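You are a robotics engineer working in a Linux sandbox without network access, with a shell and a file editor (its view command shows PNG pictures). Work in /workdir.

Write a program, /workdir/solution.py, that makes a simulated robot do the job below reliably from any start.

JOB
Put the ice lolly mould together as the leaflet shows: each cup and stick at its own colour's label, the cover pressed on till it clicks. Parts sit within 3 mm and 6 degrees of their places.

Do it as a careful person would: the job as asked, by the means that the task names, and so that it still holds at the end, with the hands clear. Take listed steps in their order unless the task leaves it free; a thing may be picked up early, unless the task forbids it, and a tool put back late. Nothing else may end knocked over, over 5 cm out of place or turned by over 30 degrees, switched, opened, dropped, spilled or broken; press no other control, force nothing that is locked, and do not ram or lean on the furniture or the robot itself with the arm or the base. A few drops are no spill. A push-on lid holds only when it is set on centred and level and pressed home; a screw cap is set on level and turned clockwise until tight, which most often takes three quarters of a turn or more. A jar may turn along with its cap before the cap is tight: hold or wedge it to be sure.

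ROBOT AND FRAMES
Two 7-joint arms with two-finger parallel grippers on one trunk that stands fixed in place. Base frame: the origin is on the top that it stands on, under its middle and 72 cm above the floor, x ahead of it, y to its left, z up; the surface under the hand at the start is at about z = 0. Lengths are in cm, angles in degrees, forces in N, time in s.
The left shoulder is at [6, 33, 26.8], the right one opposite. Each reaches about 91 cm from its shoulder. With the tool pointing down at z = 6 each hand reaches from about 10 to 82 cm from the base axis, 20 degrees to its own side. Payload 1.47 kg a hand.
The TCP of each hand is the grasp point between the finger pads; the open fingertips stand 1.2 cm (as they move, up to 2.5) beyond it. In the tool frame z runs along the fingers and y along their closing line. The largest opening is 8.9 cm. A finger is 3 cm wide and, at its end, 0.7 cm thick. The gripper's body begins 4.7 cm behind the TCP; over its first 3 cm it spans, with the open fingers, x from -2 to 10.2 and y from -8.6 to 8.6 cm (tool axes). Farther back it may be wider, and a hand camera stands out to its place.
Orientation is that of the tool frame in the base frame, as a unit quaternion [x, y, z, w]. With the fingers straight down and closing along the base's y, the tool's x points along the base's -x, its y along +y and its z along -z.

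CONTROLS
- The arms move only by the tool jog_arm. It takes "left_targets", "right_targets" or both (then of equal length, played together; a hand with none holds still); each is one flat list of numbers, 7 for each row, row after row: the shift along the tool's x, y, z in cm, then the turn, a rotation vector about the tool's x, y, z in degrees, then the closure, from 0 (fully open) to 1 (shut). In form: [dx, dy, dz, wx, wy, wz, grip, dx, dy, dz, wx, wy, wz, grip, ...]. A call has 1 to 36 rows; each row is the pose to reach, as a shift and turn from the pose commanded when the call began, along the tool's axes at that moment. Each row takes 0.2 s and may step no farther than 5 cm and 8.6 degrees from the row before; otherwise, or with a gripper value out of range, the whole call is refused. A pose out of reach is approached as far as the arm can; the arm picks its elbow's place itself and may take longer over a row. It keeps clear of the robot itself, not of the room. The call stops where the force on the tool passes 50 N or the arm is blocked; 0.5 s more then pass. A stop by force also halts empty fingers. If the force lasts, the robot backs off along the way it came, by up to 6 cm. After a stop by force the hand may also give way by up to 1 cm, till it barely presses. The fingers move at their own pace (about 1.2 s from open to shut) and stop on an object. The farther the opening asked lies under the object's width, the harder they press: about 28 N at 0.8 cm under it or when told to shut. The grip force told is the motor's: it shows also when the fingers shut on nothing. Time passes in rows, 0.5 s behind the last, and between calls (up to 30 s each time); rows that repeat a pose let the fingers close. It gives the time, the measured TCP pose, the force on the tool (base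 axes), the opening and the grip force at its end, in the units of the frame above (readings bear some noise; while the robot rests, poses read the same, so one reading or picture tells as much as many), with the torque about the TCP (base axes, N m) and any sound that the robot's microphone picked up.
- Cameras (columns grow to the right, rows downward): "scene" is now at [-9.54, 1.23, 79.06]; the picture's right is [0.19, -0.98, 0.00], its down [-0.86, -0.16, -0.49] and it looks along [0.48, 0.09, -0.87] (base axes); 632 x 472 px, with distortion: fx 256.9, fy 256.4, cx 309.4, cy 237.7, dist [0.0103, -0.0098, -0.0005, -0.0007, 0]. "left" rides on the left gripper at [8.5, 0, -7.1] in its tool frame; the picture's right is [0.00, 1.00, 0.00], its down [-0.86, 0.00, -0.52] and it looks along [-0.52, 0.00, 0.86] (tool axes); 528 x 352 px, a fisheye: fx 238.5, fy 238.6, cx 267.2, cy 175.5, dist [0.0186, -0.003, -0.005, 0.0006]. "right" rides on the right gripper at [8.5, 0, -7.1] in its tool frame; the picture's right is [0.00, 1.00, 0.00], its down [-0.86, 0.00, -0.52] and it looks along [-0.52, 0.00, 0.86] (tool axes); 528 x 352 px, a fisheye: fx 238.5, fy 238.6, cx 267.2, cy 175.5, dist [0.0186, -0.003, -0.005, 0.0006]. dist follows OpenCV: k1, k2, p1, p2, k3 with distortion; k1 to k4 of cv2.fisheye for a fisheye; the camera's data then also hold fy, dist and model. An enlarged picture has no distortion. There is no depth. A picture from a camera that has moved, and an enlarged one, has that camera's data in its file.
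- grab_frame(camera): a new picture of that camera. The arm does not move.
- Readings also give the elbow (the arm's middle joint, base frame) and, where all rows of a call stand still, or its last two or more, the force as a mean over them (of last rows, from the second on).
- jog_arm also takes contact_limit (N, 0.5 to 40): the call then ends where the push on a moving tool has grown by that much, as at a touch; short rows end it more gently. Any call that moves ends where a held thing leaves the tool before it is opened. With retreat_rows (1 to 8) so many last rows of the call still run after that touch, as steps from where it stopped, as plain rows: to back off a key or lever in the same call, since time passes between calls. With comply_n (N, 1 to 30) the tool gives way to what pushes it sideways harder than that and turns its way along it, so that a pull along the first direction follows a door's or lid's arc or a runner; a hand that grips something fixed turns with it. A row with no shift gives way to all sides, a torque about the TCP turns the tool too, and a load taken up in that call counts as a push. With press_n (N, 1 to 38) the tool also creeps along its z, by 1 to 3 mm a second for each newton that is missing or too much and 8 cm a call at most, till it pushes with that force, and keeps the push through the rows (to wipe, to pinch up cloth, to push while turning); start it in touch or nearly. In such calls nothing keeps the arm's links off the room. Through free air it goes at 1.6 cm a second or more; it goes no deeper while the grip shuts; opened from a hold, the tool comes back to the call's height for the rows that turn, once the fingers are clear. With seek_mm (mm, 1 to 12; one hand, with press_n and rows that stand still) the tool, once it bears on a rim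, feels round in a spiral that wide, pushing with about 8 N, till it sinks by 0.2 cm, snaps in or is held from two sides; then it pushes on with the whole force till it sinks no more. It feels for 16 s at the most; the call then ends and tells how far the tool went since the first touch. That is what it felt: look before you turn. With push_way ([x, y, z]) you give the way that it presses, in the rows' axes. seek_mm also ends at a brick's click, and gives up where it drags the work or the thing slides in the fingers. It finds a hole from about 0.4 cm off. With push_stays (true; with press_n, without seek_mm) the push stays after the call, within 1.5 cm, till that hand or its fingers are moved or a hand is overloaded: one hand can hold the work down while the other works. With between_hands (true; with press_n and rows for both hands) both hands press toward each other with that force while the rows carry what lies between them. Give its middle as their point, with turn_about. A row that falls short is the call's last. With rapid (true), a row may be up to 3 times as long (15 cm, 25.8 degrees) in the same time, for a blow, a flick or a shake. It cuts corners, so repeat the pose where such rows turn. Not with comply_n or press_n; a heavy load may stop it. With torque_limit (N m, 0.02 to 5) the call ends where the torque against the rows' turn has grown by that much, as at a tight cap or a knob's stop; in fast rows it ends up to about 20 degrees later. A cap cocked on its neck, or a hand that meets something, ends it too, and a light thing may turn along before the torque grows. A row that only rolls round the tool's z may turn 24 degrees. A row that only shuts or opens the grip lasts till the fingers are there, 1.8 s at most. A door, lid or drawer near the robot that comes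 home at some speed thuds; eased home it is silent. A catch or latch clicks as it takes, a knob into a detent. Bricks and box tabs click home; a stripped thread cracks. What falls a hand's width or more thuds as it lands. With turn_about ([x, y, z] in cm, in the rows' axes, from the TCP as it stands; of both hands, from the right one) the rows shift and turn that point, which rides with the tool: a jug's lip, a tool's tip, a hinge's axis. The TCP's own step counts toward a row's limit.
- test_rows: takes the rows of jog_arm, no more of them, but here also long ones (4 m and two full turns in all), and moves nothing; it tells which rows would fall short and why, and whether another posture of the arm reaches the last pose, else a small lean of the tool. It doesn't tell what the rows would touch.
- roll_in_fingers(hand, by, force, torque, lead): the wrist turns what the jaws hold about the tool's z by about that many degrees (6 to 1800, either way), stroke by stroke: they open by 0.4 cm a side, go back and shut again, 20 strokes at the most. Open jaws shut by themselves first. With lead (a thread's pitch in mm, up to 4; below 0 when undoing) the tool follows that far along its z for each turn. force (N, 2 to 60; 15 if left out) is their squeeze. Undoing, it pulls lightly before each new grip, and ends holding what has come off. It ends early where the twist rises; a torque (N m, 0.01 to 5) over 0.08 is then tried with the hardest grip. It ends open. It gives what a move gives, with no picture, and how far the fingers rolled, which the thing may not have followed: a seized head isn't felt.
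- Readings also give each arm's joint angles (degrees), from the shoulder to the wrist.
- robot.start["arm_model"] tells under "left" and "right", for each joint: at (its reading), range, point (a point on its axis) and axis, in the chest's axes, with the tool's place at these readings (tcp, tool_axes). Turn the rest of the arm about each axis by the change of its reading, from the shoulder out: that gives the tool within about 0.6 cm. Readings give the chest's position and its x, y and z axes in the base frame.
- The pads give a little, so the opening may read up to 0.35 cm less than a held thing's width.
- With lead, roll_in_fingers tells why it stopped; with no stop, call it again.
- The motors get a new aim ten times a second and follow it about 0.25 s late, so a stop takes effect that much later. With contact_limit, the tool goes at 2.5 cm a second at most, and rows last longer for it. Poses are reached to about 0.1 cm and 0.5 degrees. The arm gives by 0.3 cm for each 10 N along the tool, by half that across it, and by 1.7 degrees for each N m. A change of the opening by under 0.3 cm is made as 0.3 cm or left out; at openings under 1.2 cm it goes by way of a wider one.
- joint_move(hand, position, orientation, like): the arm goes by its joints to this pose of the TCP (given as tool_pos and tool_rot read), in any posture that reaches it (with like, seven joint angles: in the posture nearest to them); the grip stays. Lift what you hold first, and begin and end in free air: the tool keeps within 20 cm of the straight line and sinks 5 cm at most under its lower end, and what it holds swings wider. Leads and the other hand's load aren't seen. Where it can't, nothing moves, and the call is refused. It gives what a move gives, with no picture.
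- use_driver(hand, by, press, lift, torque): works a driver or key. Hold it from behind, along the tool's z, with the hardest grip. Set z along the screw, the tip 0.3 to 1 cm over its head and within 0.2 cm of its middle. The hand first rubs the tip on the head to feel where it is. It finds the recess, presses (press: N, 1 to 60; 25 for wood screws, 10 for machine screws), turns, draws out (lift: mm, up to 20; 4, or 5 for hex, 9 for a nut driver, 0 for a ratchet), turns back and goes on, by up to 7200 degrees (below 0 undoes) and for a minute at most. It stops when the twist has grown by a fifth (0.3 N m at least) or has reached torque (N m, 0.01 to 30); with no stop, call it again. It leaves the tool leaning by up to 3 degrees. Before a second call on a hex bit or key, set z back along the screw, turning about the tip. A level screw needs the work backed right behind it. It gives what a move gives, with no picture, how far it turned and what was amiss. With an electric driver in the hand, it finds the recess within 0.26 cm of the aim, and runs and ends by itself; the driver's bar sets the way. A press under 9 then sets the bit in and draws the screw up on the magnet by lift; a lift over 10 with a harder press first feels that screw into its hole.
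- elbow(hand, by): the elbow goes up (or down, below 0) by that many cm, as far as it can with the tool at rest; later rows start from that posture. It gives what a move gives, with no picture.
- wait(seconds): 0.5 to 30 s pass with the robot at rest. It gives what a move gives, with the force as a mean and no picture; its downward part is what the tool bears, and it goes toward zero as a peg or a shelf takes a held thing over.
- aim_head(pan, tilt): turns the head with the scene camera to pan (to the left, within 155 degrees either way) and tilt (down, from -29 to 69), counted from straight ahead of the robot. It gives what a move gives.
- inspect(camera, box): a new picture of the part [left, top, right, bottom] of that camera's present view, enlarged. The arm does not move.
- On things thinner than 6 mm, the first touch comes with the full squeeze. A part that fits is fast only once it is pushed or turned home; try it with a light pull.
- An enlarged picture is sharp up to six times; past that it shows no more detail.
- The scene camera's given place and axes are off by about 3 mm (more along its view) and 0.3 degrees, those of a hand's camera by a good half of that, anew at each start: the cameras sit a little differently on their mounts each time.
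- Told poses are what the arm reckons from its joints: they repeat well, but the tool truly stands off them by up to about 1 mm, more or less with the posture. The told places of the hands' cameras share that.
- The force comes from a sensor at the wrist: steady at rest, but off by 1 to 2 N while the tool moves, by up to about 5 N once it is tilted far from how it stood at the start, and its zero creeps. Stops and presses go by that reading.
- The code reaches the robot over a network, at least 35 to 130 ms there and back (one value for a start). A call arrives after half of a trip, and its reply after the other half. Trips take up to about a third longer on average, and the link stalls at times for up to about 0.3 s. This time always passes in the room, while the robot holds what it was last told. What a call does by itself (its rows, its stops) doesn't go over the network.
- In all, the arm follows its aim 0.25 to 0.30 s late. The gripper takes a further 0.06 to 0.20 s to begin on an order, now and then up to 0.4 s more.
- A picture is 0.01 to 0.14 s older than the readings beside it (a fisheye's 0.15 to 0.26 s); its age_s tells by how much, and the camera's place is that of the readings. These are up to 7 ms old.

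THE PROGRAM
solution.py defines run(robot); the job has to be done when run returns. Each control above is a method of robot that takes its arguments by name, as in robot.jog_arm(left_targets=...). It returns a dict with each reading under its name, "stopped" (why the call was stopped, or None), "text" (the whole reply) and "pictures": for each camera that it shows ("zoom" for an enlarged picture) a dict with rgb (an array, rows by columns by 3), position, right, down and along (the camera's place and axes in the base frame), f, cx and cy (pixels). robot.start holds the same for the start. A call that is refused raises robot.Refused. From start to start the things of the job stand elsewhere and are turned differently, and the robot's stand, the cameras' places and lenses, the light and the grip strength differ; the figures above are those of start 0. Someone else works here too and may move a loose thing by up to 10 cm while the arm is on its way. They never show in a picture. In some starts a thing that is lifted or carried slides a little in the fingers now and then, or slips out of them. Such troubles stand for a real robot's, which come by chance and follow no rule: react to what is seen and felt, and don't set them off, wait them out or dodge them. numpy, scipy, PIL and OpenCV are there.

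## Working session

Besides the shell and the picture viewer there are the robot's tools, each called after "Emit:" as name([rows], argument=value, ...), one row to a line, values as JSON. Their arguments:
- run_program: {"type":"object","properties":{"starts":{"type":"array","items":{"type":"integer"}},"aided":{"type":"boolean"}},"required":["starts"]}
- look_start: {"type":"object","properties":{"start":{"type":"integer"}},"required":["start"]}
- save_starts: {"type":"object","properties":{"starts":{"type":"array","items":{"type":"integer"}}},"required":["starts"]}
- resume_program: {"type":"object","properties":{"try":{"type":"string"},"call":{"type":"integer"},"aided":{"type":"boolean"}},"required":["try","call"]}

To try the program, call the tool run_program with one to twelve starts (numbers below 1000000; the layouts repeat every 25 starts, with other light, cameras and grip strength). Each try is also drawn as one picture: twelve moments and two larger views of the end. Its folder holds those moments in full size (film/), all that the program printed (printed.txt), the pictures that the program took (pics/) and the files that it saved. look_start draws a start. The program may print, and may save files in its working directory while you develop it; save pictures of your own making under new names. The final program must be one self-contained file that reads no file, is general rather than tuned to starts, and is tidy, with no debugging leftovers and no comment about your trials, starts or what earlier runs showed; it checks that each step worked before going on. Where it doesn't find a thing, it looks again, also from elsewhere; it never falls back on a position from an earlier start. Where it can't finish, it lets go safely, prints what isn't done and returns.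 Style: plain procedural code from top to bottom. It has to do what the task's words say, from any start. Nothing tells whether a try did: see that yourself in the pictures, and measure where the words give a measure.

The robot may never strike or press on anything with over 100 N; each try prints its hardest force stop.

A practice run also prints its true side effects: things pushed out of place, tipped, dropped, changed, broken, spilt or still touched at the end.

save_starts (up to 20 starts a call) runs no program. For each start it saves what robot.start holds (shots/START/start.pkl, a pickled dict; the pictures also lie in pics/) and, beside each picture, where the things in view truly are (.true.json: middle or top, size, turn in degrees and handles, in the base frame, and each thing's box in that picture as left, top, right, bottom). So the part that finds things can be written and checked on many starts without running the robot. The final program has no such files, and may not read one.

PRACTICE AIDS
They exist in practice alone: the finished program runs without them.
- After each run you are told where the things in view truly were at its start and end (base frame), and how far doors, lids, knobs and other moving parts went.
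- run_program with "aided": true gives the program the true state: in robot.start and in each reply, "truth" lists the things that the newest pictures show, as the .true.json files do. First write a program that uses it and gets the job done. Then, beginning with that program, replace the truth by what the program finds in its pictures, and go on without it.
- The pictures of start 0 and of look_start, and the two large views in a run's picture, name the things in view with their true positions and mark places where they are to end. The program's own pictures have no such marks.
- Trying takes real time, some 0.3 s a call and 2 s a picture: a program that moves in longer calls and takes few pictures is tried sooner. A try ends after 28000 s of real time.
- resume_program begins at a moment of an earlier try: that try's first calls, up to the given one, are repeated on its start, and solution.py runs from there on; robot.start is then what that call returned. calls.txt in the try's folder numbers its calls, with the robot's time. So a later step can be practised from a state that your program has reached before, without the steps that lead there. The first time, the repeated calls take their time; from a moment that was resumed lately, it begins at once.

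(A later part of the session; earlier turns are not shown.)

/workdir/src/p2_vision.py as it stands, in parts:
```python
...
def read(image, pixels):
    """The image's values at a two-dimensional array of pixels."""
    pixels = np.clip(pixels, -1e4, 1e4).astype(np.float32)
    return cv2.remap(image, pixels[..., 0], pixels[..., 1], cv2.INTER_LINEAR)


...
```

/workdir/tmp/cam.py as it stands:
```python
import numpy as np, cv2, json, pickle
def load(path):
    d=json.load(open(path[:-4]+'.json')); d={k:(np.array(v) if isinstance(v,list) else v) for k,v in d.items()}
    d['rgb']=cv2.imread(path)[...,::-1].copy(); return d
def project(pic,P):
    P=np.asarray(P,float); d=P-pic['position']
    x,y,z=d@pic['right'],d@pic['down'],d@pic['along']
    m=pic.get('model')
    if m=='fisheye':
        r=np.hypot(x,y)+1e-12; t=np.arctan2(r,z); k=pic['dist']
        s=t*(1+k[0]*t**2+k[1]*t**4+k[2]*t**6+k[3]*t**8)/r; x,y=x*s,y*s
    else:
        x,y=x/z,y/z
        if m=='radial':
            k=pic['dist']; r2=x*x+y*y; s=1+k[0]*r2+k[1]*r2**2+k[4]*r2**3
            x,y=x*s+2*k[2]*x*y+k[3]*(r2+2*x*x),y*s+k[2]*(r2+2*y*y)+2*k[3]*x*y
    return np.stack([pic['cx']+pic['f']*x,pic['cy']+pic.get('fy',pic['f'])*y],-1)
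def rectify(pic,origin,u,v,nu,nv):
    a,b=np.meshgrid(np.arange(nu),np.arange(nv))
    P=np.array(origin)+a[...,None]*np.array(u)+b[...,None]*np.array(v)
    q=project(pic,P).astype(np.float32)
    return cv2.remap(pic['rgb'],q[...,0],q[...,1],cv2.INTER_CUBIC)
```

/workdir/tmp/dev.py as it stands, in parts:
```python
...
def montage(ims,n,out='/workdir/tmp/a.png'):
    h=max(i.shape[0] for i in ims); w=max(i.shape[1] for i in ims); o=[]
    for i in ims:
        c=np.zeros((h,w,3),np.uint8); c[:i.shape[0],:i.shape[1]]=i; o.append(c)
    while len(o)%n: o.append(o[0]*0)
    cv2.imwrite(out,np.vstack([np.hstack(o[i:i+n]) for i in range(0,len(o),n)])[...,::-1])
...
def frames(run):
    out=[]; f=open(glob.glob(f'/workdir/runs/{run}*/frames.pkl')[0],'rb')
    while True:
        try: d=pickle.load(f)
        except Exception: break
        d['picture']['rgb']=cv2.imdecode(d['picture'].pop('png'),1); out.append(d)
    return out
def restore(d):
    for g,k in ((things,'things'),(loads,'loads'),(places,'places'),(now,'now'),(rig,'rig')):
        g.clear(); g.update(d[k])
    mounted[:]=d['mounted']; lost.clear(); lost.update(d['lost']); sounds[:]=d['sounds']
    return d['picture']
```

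View /workdir/tmp/a.png

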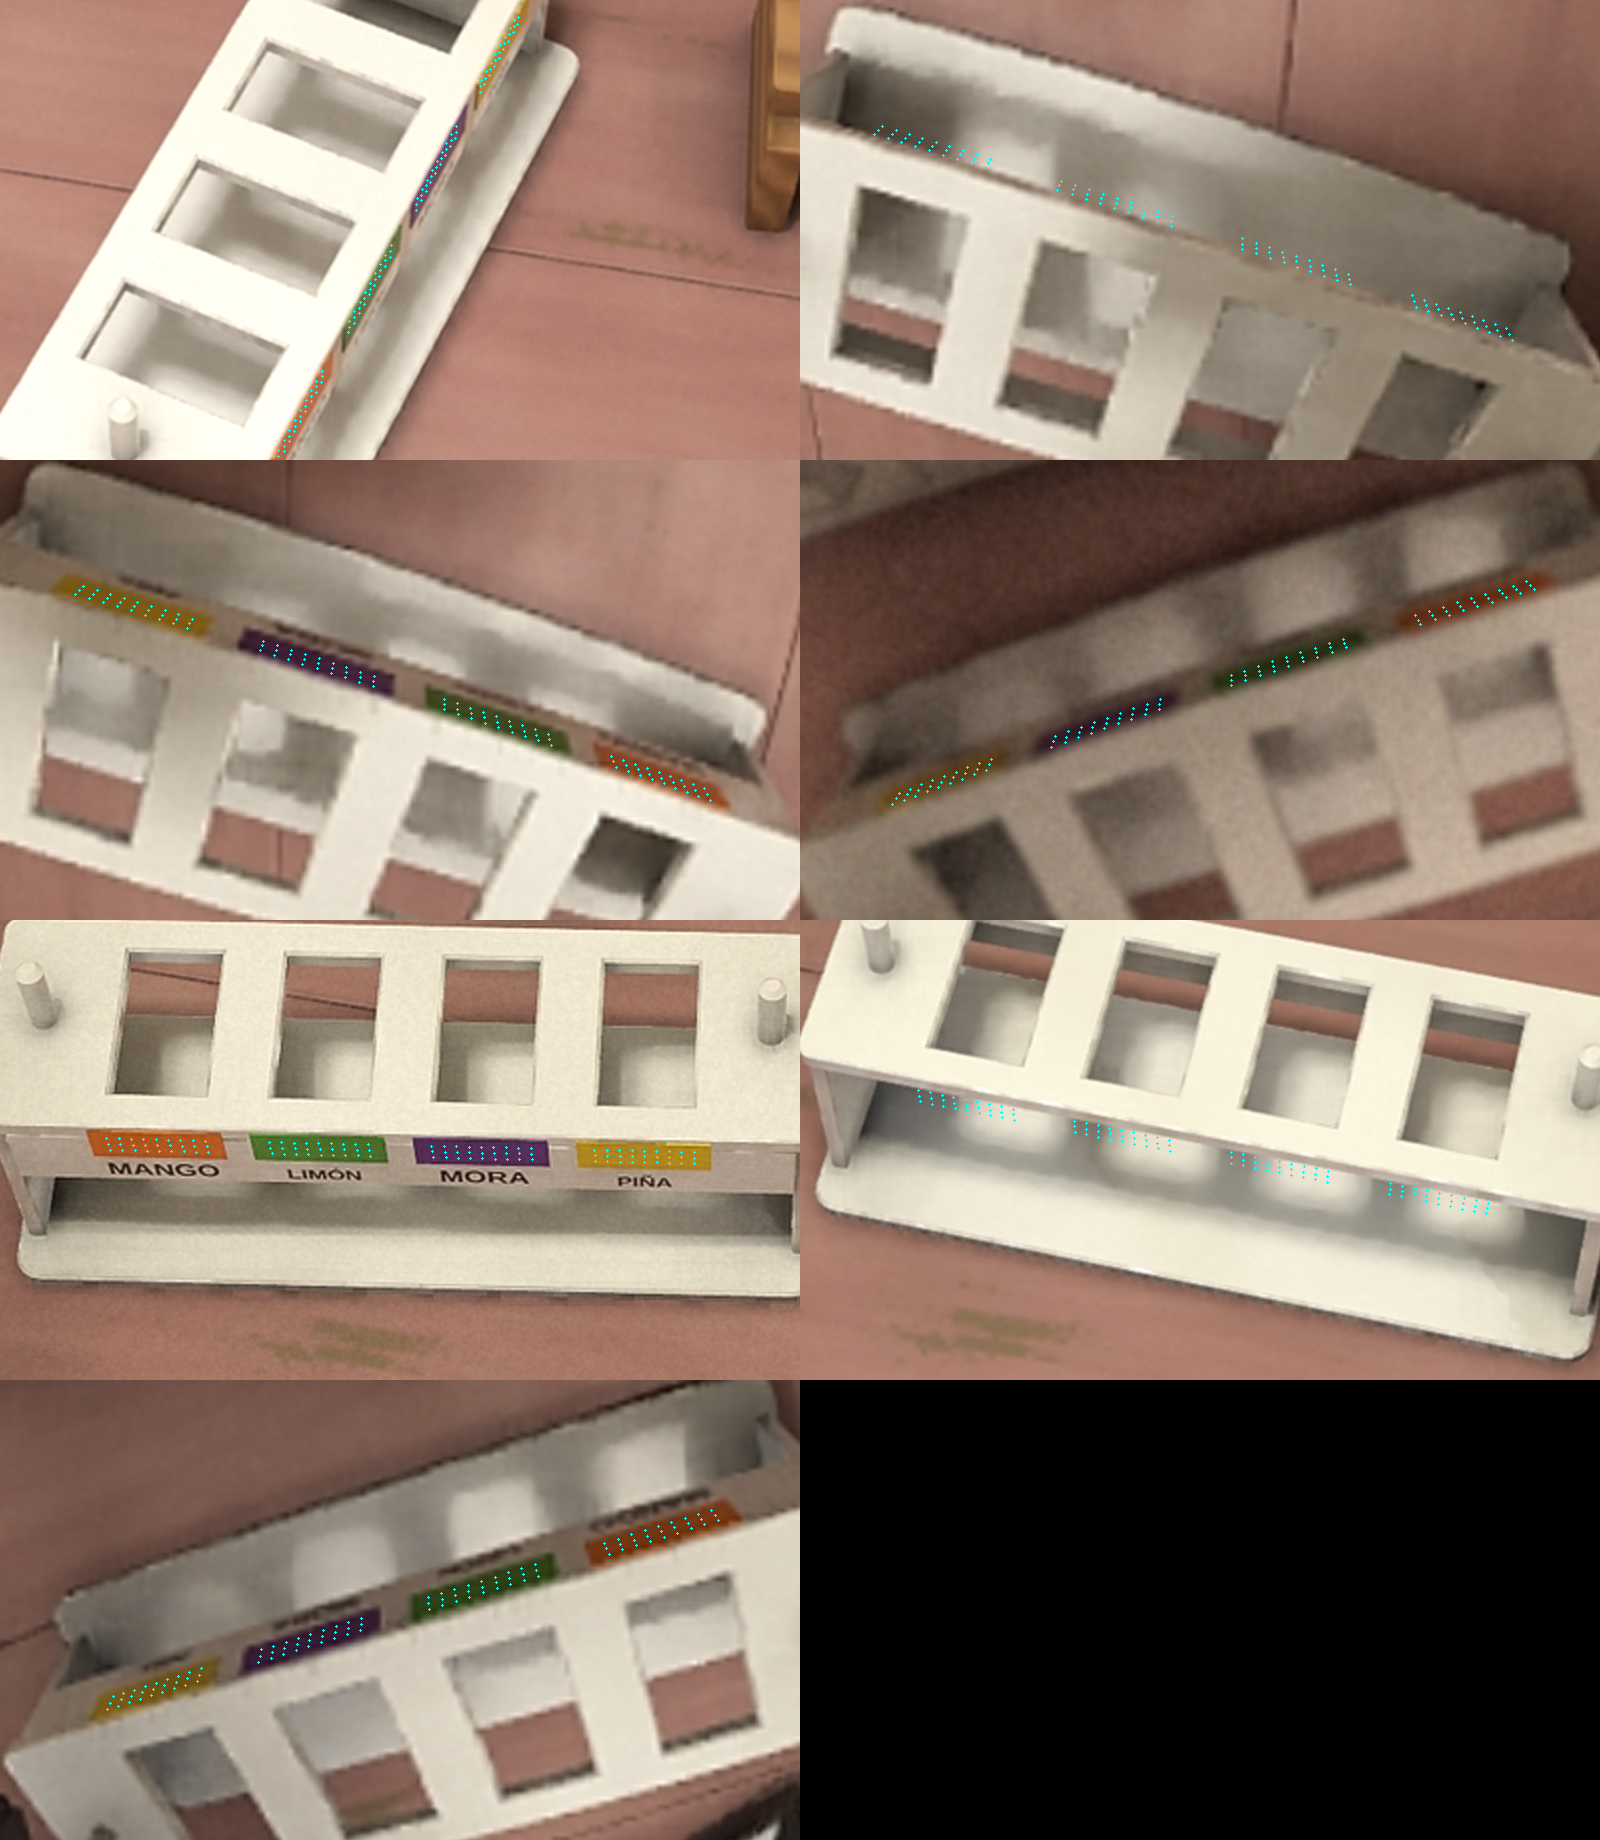

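View /workdir/tmp/b.png

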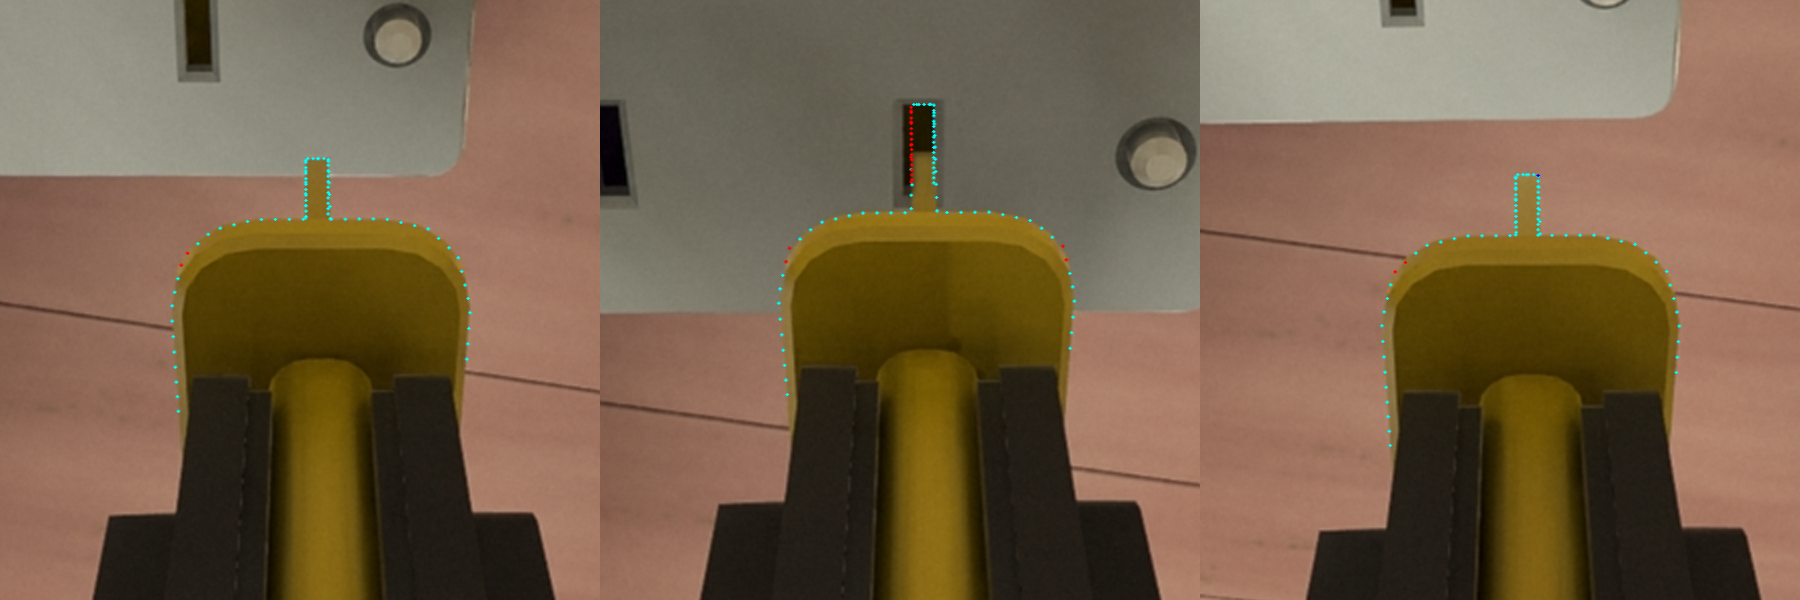

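```bash
cd /workdir && grep -A42 "mount cover" runs/011_start0/log.txt | head -62 | cut -c1-250 | sed 's/ q \[[^]]*\]//' | grep -v "^      fit.*step.* 0\.[6-9][0-9]*\] \["; echo; grep -A42 "mount orange stick" runs/011_start1/log.txt | head -42 | cut -c1-250 | sed 's/ q \[[^]]*\]//'
```

```text
--- mount cover
--- pick_up cover
110 t178 joint_move left (16.83 12.43 16.49 yaw -91.1 tilt 179.8) w 7.42 F [-0.7, -0.2, -0.1] dq 1 off [-0.01 -0.04  0.03] [-0.2  0.  -0.2]  
111 t179 jog_arm left (16.86 12.41 16.50 yaw -91.1 tilt 179.9) w 7.42 F [-0.8, -0.5, -0.2]  off [ 0.02 -0.06  0.04] [-0.1  0.1 -0.2]  
112 picture #35 left wide f 238
      locate cover (16.55 15.55 -0.00 yaw -91.0 tilt 0.0) share 0.88 err 0.15 -0.05 -0.00 ang 0.0 truetilt 0 0.4s
113 t181 jog_arm left (16.50 12.60 12.93 yaw -90.8 tilt 179.8) w 7.42 F [-0.7, -0.2, 0.0]  off [ 0.02 -0.01 -0.03] [-0.1  0.2 -0. ]  
114 picture #36 left zoom f 442
      refit cover (16.46 15.52 0.01 yaw -90.6 tilt 0.0) share 0.87 moved 0.09 0.5 err 0.06 -0.08 0.01 ang 0.4 truetilt 0
115 t182 jog_arm left (16.50 12.56 12.96 yaw -90.7 tilt 180.0) w 7.42 F [-0.6, -0.2, 0.1]  off [0.09 0.03 0.  ] [-0.1  0.2 -0.2]  
116 t186 jog_arm left (16.44 12.50 2.96 yaw -90.6 tilt 179.9) w 7.42 F [-0.5, -0.2, -0.3] guarded off [ 0.05 -0.   -0.01] [ 0.   0.3 -0.2]  
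117 t188 jog_arm left (16.43 12.48 2.98 yaw -90.6 tilt 179.4) w 5.6 F [-1.0, 0.2, 0.1]  off [ 0.04 -0.02  0.01] [ 0.  -0.3 -0.3]  
118 t190 jog_arm left (16.53 12.52 17.55 yaw -90.6 tilt 179.6) w 5.6 F [-0.6, -0.5, -1.1]  off [0.06 0.01 0.07] [-0.1 -0.2 -0.3]  
--- put_in left
119 t194 joint_move left (34.76 1.56 17.42 yaw 164.9 tilt 179.4) w 5.6 F [-0.4, -0.3, -1.0] dq 1 off [ 0.05  0.01 -0.04] [-0.1 -0.1  0.2]  
--- check_grip left
120 picture #37 left zoom f 248
      fit None (37.78 0.76 14.48 yaw 164.8 tilt 0.1) share 0.88 step [-0.07 -0.01  0.01] [-0.  -0.1 -0.2] err -0.02 0.06 0.08 ang 0.2 truetilt 0
      fit None (37.78 0.76 14.48 yaw 164.8 tilt 0.1) share 0.88 step [-0.24 -0.01  0.46] [-0.   7.9 -0.1] err -0.02 0.06 0.08 ang 0.2 truetilt 0
      fit None (37.78 0.76 14.48 yaw 164.8 tilt 0.1) share 0.88 step [ 0.17 -0.   -0.41] [ 0.  -8.1 -0.3] err -0.02 0.06 0.08 ang 0.2 truetilt 0
121 picture #38 left wide f 238
      locate rack (39.63 9.15 0.01 yaw -15.8 tilt 0.0) share 0.73 err -0.17 -0.25 0.01 ang 0.8 truetilt 0 0.4s
122 t196 jog_arm left (36.58 9.98 17.49 yaw 164.3 tilt 179.5) w 5.6 F [-0.5, 0.2, -1.0]  off [-0.03  0.03 -0.01] [ 0.  -0.1  0.1]  
123 t198 jog_arm left (36.64 9.90 13.58 yaw 164.0 tilt 179.4) w 5.6 F [-0.6, -0.2, -1.0] guarded off [-0.   -0.04  0.02] [ 0.1 -0.  -0.2]  
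124 t200 jog_arm left (36.68 10.00 12.05 yaw 164.1 tilt 179.3) w 5.6 F [-1.0, -0.3, -1.3] guarded off [0. 0. 0.] [-0. -0. -0.] stopped in row 7 (left hand): the force on the tool changed by as much 
## Trying again: the cover stopped 2.0 cm short of its place.
125 t201 jog_arm left (36.69 9.96 17.62 yaw 164.3 tilt 179.3) w 5.6 F [-0.6, -0.5, -1.3]  off [ 0.01 -0.04  0.12] [-0.   0.6  0.1]  
--- mount cover
--- put_in left
126 t203 joint_move left (34.25 1.39 17.50 yaw 164.1 tilt 179.3) w 5.6 F [-0.8, -0.7, -1.1] dq 0 off [0.06 0.09 0.05] [-0.  -0.2 -0.2]  
--- check_grip left
127 picture #39 left zoom f 248
      fit None (37.30 0.56 14.61 yaw 164.2 tilt 0.9) share 0.89 step [-0.04 -0.02  0.05] [0.  0.7 0.2] err -0.01 0.06 -0.04 ang 0.3 truetilt 1
      fit None (37.30 0.56 14.61 yaw 164.2 tilt 0.9) share 0.89 step [-0.2  -0.02  0.5 ] [0.  8.6 0.3] err -0.01 0.06 -0.04 ang 0.3 truetilt 1
      fit None (37.30 0.56 14.61 yaw 164.2 tilt 0.9) share 0.89 step [ 0.19 -0.02 -0.37] [-0.  -7.3  0.2] err -0.01 0.06 -0.04 ang 0.3 truetilt 1
128 picture #40 left wide f 238
      locate rack (39.73 9.18 0.02 yaw -15.5 tilt 0.0) share 0.94 err -0.07 -0.12 0.02 ang 0.5 truetilt 0 0.5s
129 t206 jog_arm left (36.63 9.95 17.38 yaw 164.6 tilt 178.9) w 5.6 F [-0.6, -0.4, -1.0]  off [-0.    0.05 -0.  ] [-0.1  0.2 -0. ]  
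130 t209 jog_arm left (36.74 9.91 13.51 yaw 164.5 tilt 179.3) w 5.6 F [-0.9, -0.7, -1.4] guarded off [ 0.01 -0.02 -0.03] [0.  0.2 0. ]  
131 t212 jog_arm left (36.76 9.95 10.09 yaw 164.5 tilt 179.1) w 5.6 F [-0.1, -0.2, 0.4] guarded off [0. 0. 0.] [ 0. -0.  0.] stopped in row 13 (left hand): the force on the tool changed by as muc 
132 t214 jog_arm left (36.74 9.95 10.09 yaw 164.5 tilt 179.7) w 7.65 F [-0.3, -0.4, -0.4]  off [-0.02  0.    0.  ] [ 0.  -0.6  0. ]  
133 t215 jog_arm left (36.72 10.01 16.18 yaw 164.5 tilt 179.6) w 7.65 F [-0.2, -0.2, -0.3]  off [-0.1   0.06 -0.  ] [-0.1 -0.6  0. ]  
--- press_cover left
134 t217 jog_arm left (36.72 10.01 16.16 yaw 164.5 tilt 179.7) w 0.0 F [-0.2, -0.1, -0.3]  off [-0.1   0.06 -0.02] [ 0.  -0.6  0. ]  
135 t218 jog_arm left (39.82 9.20 14.42 yaw 164.6 tilt 179.6) w 0.0 F [-0.3, -0.3, 0.2]  off [0.   0.09 0.03] [-0.2 -0.2  0.1]  
136 t221 jog_arm left (39.71 9.09 11.52 yaw 164.5 tilt 179.7) w 0.0 F [-1.0, -0.2, 0.5] guarded off [0. 0. 0.] [0. 0. 0.] stopped in row 12 (left hand): the force on the tool changed by as muc 
137 t222 jog_arm left (39.74 9.08 11.50 yaw 164.5 tilt 179.7) w 0.0 F [-2.5, 1.1, 5.9]  off [ 0.03 -0.01  0.23] [ 0.  0. -0.]  
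138 t223 jog_arm left (39.78 9.11 11.47 yaw 164.5 tilt 179.7) w 0.0 F [-3.6, 0.9, 9.5]  off [0.07 0.02 0.45] [-0.1  0.1 -0. ]  
139 t223 jog_arm left (39.79 9.06 11.40 yaw 164.5 tilt 179.7) w 0.0 F [-3.4, 3.5, 12.4]  off [ 0.08 -0.03  0.63] [-0.  0. -0.]  ['heard: snap']
140 t225 jog_arm left (39.67 9.12 16.26 yaw 164.5 tilt 179.7) w 0.0 F [-0.5, -0.7, -0.7]  off [-0.04  0.03 -0.06] [-0. -0. -0.]  
141 picture #41 left zoom f 223
--- check_place cover
      refit rack (39.72 9.17 0.05 yaw -15.6 tilt 0.0) share 0.92 moved 0.04 0.1 err -0.18 0.07 0.05 ang 0.6 truetilt 0
      fit None (39.78 9.15 6.98 yaw -15.3 tilt 0.8) share 0.81 step [ 0.06  0.   -0.08] [-0.8 -0.3  0.3] err -0.12 0.05 -0.02 ang 0.8 truetilt 0
--- mount yellow stick
--- pick_up yellow stick
142 t228 joint_move left (46.67 -1.69 20.87 yaw 174.3 tilt 178.9) w 0.0 F [-0.4, -0.2, -0.1] dq 0 off [-0.05  0.02 -0.02] [ 0.2 -0.1 -0.1]  
143 t230 joint_move left (49.92 -11.97 22.75 yaw -175.8 tilt 179.7) w 0.0 F [-0.4, -0.2, -0.3] dq 2 off [-0.01  0.02 -0.02] [ 0.2 -0.1 -0. ]  
144 t232 jog_arm left (49.92 -11.96 22.75 yaw -175.9 tilt 179.7) w 3.01 F [-0.4, -0.2, -0.3]  off [-0.01  0.03 -0.02] [ 0.2 -0.1 -0.2]  
145 picture #42 left wide f 238

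--- mount orange stick
--- pick_up orange stick
227 t346 joint_move left (39.80 -5.66 20.75 yaw -178.6 tilt 179.4) w 3.0 F [-0.2, 0.1, 0.1] dq 6 off [-0.02  0.03 -0.05] [-0.2 -0.  -0.1]  
228 t348 joint_move left (37.22 -18.13 22.79 yaw -174.4 tilt 179.8) w 3.0 F [-0.3, 0.0, 0.1] dq 4 off [-0.02  0.03  0.02] [-0.2 -0.   0.1]  
229 t350 jog_arm left (37.27 -18.17 22.76 yaw -174.4 tilt 179.8) w 3.0 F [-0.4, 0.1, 0.1]  off [ 0.03 -0.01 -0.01] [-0.2 -0.   0.1]  
230 picture #69 left wide f 238
      locate orange stick (37.44 -18.07 0.58 yaw 98.3 tilt 0.0) share 1.00 err -0.06 0.03 -0.02 ang 1.3 truetilt 0 0.2s
231 t352 jog_arm left (37.46 -18.03 13.22 yaw -171.9 tilt 179.6) w 3.0 F [-0.2, -0.2, 0.3]  off [ 0.05 -0.01 -0.06] [0.1 0.1 0. ]  
232 picture #70 left zoom f 824
      refit orange stick (37.57 -18.09 0.62 yaw 97.4 tilt 0.0) share 0.95 moved 0.13 0.8 err 0.07 0.01 0.02 ang 0.4 truetilt 0
233 t352 jog_arm left (37.56 -18.11 13.28 yaw -172.4 tilt 179.8) w 3.0 F [-0.6, 0.0, 0.2]  off [ 0.04 -0.03  0.  ] [-0.1  0.1  0.1]  
234 t355 jog_arm left (37.55 -18.07 9.24 yaw -172.4 tilt 179.9) w 3.0 F [-0.2, 0.0, 0.2] guarded off [ 0.01 -0.02 -0.06] [-0.2  0.1  0.3]  
235 t356 jog_arm left (37.55 -18.07 9.25 yaw -172.9 tilt 179.9) w 1.0 F [-0.4, 0.2, 0.2]  off [ 0.01 -0.02 -0.05] [-0.2  0.1 -0.2]  
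236 t358 jog_arm left (37.48 -18.11 23.04 yaw -172.9 tilt 179.8) w 1.0 F [-0.5, -0.1, -0.1]  off [-0.04 -0.01 -0.06] [-0.2  0.2 -0.2]  
--- put_in left
237 t360 joint_move left (37.54 0.61 23.16 yaw 177.5 tilt 179.7) w 1.0 F [-0.3, 0.0, 0.2] dq 3 off [-0.05  0.02  0.03] [ 0.  -0.1 -0. ]  
--- check_grip left
238 picture #71 left zoom f 636
      fit orange (37.62 0.60 14.56 yaw 87.9 tilt 1.4) share 0.83 step [-0.   -0.01  0.03] [-1.  -0.1  0.1] err 0.02 -0.01 0.16 ang 1.4 truetilt 0
      fit orange (37.63 0.60 14.55 yaw 87.8 tilt 1.3) share 0.84 step [-0.   -0.02  0.82] [-1.  -0.1 -0. ] err 0.03 -0.02 0.15 ang 1.4 truetilt 0
      fit orange (37.62 0.60 14.56 yaw 87.9 tilt 1.3) share 0.83 step [-0.01 -1.    0.11] [-9.  -0.1  0.1] err 0.02 -0.01 0.16 ang 1.3 truetilt 0
      fit orange (38.55 0.55 14.99 yaw 87.7 tilt 11.5) share 0.71 step [-0.01 -0.01  0.39] [-3.2 -0.1 -0.2] err 0.21 -0.03 0.51 ang 11.5 truetilt 0
239 picture #72 left wide f 238
      locate rack (38.09 9.54 0.07 yaw -92.5 tilt 0.3) share 0.89 err -0.01 0.04 0.07 ang 0.6 truetilt 0 0.4s
240 t362 jog_arm left (37.89 2.68 23.07 yaw 177.2 tilt 179.2) w 1.0 F [-0.5, -0.1, 0.0]  off [-0.01  0.04 -0.  ] [-0.1 -0.   0.1]  
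241 t364 jog_arm left (37.87 2.61 18.63 yaw 176.8 tilt 179.2) w 1.0 F [-0.3, 0.0, 0.2] guarded off [-0.   -0.03  0.03] [-0.1  0.1 -0.2]  
--- check_grip left
242 picture #73 left zoom f 636
      fit orange (37.03 2.66 9.90 yaw 87.0 tilt 7.2) share 0.63 step [ 0.03  0.76 -0.12] [ 7.4 -0.2 -0.2] err -0.15 0.02 -0.13 ang 7.3 truetilt 1
      fit orange (37.05 2.66 9.85 yaw 87.1 tilt 7.3) share 0.62 step [0.04 0.72 0.63] [ 7.5 -0.2 -0.1] err -0.12 0.02 -0.18 ang 7.4 truetilt 1
      fit orange (37.02 2.66 9.90 yaw 86.9 tilt 7.2) share 0.60 step [ 0.03 -0.26 -0.17] [-0.6 -0.1 -0.2] err -0.15 0.02 -0.13 ang 7.4 truetilt 1
      fit orange (38.72 2.56 10.46 yaw 87.1 tilt 10.3) share 0.85 step [ 0.02 -0.01  0.37] [-2.1 -0.  -0.2] err 0.27 -0.01 0.39 ang 10.4 truetilt 1
243 picture #74 left zoom f 460
      refit rack (38.14 9.57 0.07 yaw -92.3 tilt 0.3) share 0.89 moved 0.05 0.2 err 0.04 0.07 0.07 ang 0.7 truetilt 0
244 t366 jog_arm left (38.45 2.65 18.14 yaw 177.5 tilt 169.3) w 1.0 F [-0.3, -0.1, -0.4]  off [ 0.02 -0.04 -0.03] [-0.1 -0.1 -0.2]  
245 t368 jog_arm left (38.48 2.65 17.48 yaw 177.5 tilt 169.3) w 1.0 F [-0.6, 0.0, 0.7] guarded off [0. 0. 0.] [ 0. -0.  0.] stopped in row 5 (left hand): the force on the tool changed by as much 
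## Trying again: the orange stick stopped 5.5 cm short of its place.
246 t369 jog_arm left (38.41 2.67 22.66 yaw 177.5 tilt 169.4) w 1.0 F [-0.3, -0.2, -0.4]  off [-0.07  0.02 -0.  ] [-0.  -0.1 -0. ]  
--- mount orange stick
--- put_in left
247 t370 joint_move left (38.23 0.53 22.72 yaw 177.5 tilt 169.4) w 1.0 F [-0.3, -0.1, -0.2] dq 0 off [-0.02 -0.01  0.02] [ 0.  -0.3  0. ]  
--- check_grip left
```

```bash
cd /workdir && grep -A75 "mount green stick" runs/011_start0/log.txt | head -75 | cut -c1-230 | sed 's/ q \[[^]]*\]//; s/ off \[.*\] \[[^]]*\]//'
```

```text
--- mount green stick
--- pick_up green stick
206 t312 joint_move left (28.55 -7.50 16.84 yaw -152.1 tilt 180.0) w 3.01 F [-0.5, 0.0, -0.8] dq 7  
207 t313 jog_arm left (28.57 -7.48 16.84 yaw -152.1 tilt 179.9) w 3.26 F [-0.5, 0.0, -0.7]   
208 picture #64 left wide f 238
      locate green stick (30.20 -6.19 2.71 yaw -152.6 tilt 104.3) share 1.00 err 0.05 -0.04 -0.03 ang 0.7 truetilt 104 0.2s
209 t314 jog_arm left (28.13 -7.31 12.93 yaw -152.6 tilt 179.9) w 3.26 F [-0.7, -0.3, -0.8]   
210 picture #65 left zoom f 886
      refit green stick (30.19 -6.17 2.73 yaw -152.3 tilt 104.3) share 0.83 moved 0.03 0.3 err 0.05 -0.05 -0.01 ang 0.4 truetilt 104
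211 t315 jog_arm left (28.04 -7.31 12.96 yaw -152.6 tilt 179.8) w 3.26 F [-0.5, -0.5, -0.7]   
212 t319 jog_arm left (28.03 -7.24 3.27 yaw -152.3 tilt 179.8) w 3.26 F [-0.2, -0.1, -0.4] guarded  
213 t321 jog_arm left (28.02 -7.24 3.27 yaw -151.8 tilt 179.8) w 1.28 F [-0.5, -0.4, -0.5]   
214 t323 jog_arm left (28.01 -7.18 17.94 yaw -151.8 tilt 179.7) w 1.28 F [-0.7, -0.1, -0.7]   
--- hand_over left
215 t326 joint_move left (29.23 -14.95 20.80 yaw -103.8 tilt 142.9) w 1.28 F [-1.0, 0.3, -0.9] dq 6  
216 t328 joint_move left (37.36 -2.27 26.11 yaw -30.6 tilt 116.8) w 1.28 F [-0.2, 0.2, -1.3] dq 1  
217 t330 jog_arm right (23.51 -29.89 73.97 yaw -119.4 tilt 150.2) w 2.94 F [-0.2, -0.1, 0.3]   
218 t332 joint_move right (32.52 -14.83 87.85 yaw -96.3 tilt 114.5) w 2.94 F [0.7, -0.8, 0.1] dq 3  
219 t334 joint_move right (47.16 -7.78 60.01 yaw -116.2 tilt 157.8) w 2.94 F [1.3, 0.2, 0.2] dq 9  
220 t335 joint_move right (45.58 -7.39 35.51 yaw -122.1 tilt 139.0) w 2.94 F [1.6, -0.4, -0.2] dq 1  
221 picture #66 right zoom f 598
      fit green (36.89 -1.98 23.68 yaw 147.4 tilt 41.3) share 1.00 step [-0.02  0.03  0.03] [ 0.6 -0.1 -0.1] err -0.36 0.32 0.04 ang 82.3 truetilt 41
      fit green (36.89 -1.99 23.68 yaw 147.4 tilt 41.3) share 1.00 step [ 0.    0.01 -0.  ] [ 0.1 -0.  -0. ] err -0.36 0.32 0.04 ang 82.3 truetilt 41
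222 t336 jog_arm right (44.05 -6.37 33.24 yaw -122.1 tilt 138.6) w 2.94 F [1.2, -0.3, -0.6]   
223 t340 jog_arm right (41.88 -4.93 30.22 yaw -122.2 tilt 138.9) w 2.94 F [1.6, -0.4, 0.0] guarded  
224 t341 jog_arm right (41.84 -4.90 30.24 yaw -122.1 tilt 138.8) w 0.99 F [-0.2, 1.1, 1.1]   
225 t342 jog_arm left (37.38 -2.28 26.02 yaw -31.6 tilt 116.7) w 3.26 F [-0.1, 0.5, -0.8]   
226 t344 jog_arm left (32.76 0.57 28.76 yaw -31.7 tilt 116.6) w 3.26 F [-0.2, 0.3, -0.9]   
--- put_in right
227 t346 joint_move left (34.33 -14.76 46.23 yaw -30.0 tilt 114.1) w 3.26 F [-1.4, 0.2, -1.2] dq 1  
228 t348 joint_move left (48.93 0.83 53.69 yaw -33.0 tilt 113.3) w 3.26 F [-0.6, 0.9, -0.8] dq 1  
229 t350 joint_move left (45.56 19.91 70.98 yaw -63.9 tilt 130.4) w 3.26 F [-0.6, 0.1, -0.9] dq 0  
230 t352 joint_move left (22.78 38.99 74.01 yaw -26.0 tilt 149.9) w 3.26 F [-0.2, -0.4, -0.3] dq 3  
231 t354 joint_move right (48.84 6.99 23.26 yaw -105.2 tilt 179.9) w 0.99 F [0.5, -0.4, 0.0] dq 0  
--- check_grip right
232 picture #67 right zoom f 637
      fit green (48.94 7.02 14.55 yaw 165.4 tilt 1.5) share 0.93 step [-0.07 -0.12  0.01] [-1.4  0.   0.4] err 0.11 0.12 0.15 ang 1.5 truetilt 0
      fit green (48.94 7.03 14.54 yaw 165.2 tilt 1.4) share 0.93 step [-0.07 -0.12  0.8 ] [-1.4  0.   0.3] err 0.11 0.13 0.14 ang 1.5 truetilt 0
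      fit green (48.94 7.02 14.55 yaw 165.4 tilt 1.4) share 0.93 step [-0.07 -1.12  0.09] [-9.4  0.1  0.4] err 0.11 0.12 0.15 ang 1.5 truetilt 0
      fit green (48.94 7.02 14.56 yaw 165.2 tilt 1.5) share 0.93 step [-0.07  0.88  0.08] [ 6.6 -0.   0.3] err 0.11 0.12 0.16 ang 1.5 truetilt 0
233 picture #68 right wide f 238
      locate rack (40.10 9.40 0.04 yaw -14.9 tilt 0.0) share 0.94 err 0.10 0.10 0.04 ang 0.1 truetilt 0 0.7s
234 t357 jog_arm right (37.80 10.16 23.17 yaw -105.2 tilt 178.9) w 0.99 F [0.4, 0.3, 0.0]   
235 t359 jog_arm right (37.81 10.12 18.64 yaw -105.4 tilt 178.5) w 0.99 F [0.1, 0.1, -0.3] guarded  
--- check_grip right
236 picture #69 right zoom f 637
      fit green (37.69 9.39 9.87 yaw 165.6 tilt 5.5) share 0.81 step [-0.01  0.55 -0.06] [ 5.4 -0.2  0.4] err 0.01 -0.02 0.05 ang 5.7 truetilt 1
      fit green (37.69 9.40 9.86 yaw 165.7 tilt 5.5) share 0.82 step [-0.01  0.53  0.72] [ 5.4 -0.2  0.5] err 0.01 -0.02 0.04 ang 5.7 truetilt 1
      fit green (37.69 9.39 9.87 yaw 165.6 tilt 5.5) share 0.82 step [-0.02 -0.46 -0.09] [-2.6 -0.1  0.4] err 0.01 -0.02 0.05 ang 5.7 truetilt 1
      fit green (37.69 9.39 9.87 yaw 165.6 tilt 5.5) share 0.81 step [-0.    1.56  0.1 ] [13.4 -0.3  0.4] err 0.01 -0.02 0.05 ang 5.7 truetilt 1
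237 picture #70 right zoom f 459
      refit rack (40.13 9.47 0.10 yaw -14.7 tilt 0.1) share 0.89 moved 0.09 0.2 err 0.13 0.17 0.10 ang 0.3 truetilt 0
238 t360 jog_arm right (37.83 9.93 18.96 yaw -105.9 tilt 176.0) w 0.99 F [-0.1, 0.3, -0.2]   
239 t362 jog_arm right (37.67 9.98 17.52 yaw -105.8 tilt 175.9) w 0.99 F [0.2, -0.2, -0.2] guarded stopped in row 7 (right hand): the force on the tool changed by as muc 
## Trying again: the green stick stopped 5.0 cm short of its place.
240 t364 jog_arm right (37.79 9.95 23.44 yaw -105.9 tilt 175.9) w 0.99 F [0.2, 0.0, 0.0]   
--- mount green stick
--- put_in right
241 t366 joint_move right (48.57 7.01 23.30 yaw -105.6 tilt 176.0) w 0.99 F [0.3, -0.1, 0.3] dq 0  
--- check_grip right
242 picture #71 right zoom f 635
      fit green (48.84 7.58 14.64 yaw 164.6 tilt 5.2) share 0.91 step [ 0.01 -0.51  0.13] [-5.2  0.2 -0.7] err 0.00 0.22 0.22 ang 6.5 truetilt 4
      fit green (48.84 7.59 14.62 yaw 164.7 tilt 5.2) share 0.89 step [ 0.01 -0.46  0.91] [-5.2  0.2 -0.7] err 0.00 0.23 0.20 ang 6.5 truetilt 4
      fit green (48.84 7.58 14.64 yaw 164.6 tilt 5.2) share 0.91 step [-0.01 -1.5   0.27] [-13.2   0.3  -0.8] err 0.00 0.22 0.22 ang 6.5 truetilt 4
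      fit green (48.84 7.58 14.64 yaw 164.6 tilt 5.2) share 0.92 step [0.03 0.49 0.13] [ 2.8  0.1 -0.7] err 0.00 0.22 0.22 ang 6.5 truetilt 4
243 picture #72 right wide f 238
      locate rack (40.24 9.68 0.07 yaw -15.6 tilt 0.0) share 0.91 err 0.04 0.18 0.07 ang 0.4 truetilt 0 0.8s
244 t369 jog_arm right (38.10 10.38 23.25 yaw -105.7 tilt 178.9) w 0.99 F [0.1, 0.0, -0.3]   
245 t372 jog_arm right (38.01 10.47 18.63 yaw -105.7 tilt 178.9) w 0.99 F [0.1, 0.2, -0.3] guarded  
--- check_grip right
246 picture #73 right zoom f 637
      fit green (37.88 9.62 9.86 yaw 164.6 tilt 6.7) share 0.75 step [-0.03  0.7  -0.08] [6.8 0.  0. ] err 0.01 -0.11 0.03 ang 6.8 truetilt 1
      fit green (37.88 9.63 9.84 yaw 164.6 tilt 6.7) share 0.72 step [-0.03  0.68  0.7 ] [ 6.8 -0.   0. ] err 0.01 -0.10 0.01 ang 6.8 truetilt 1
      fit green (37.88 9.62 9.86 yaw 164.6 tilt 6.7) share 0.78 step [-0.04 -0.32 -0.13] [-1.2  0.1  0.1] err 0.01 -0.11 0.03 ang 6.8 truetilt 1
      fit green (38.06 10.31 9.97 yaw 164.7 tilt 0.2) share 0.81 step [-0.02  0.99  0.12] [ 8.  -0.1  0.1] err 0.06 0.10 0.17 ang 1.3 truetilt 1
```

```bash
cd /workdir && cat > tmp/a5.py <<'EOF'
exec(open('/workdir/tmp/dev.py').read())
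F=frames('011_start0'); ims=[]
d=F[64]; p=restore(d); pose=F[65]['now'] and None
ims.append(cv2.resize(p['rgb'],None,fx=1.6,fy=1.6,interpolation=cv2.INTER_CUBIC))
d=F[65]; p=restore(d)
ims.append(cv2.resize(p['rgb'],None,fx=1.6,fy=1.6,interpolation=cv2.INTER_CUBIC))
montage(ims,2)
EOF
python tmp/a5.py
```

```text
(no output)
```

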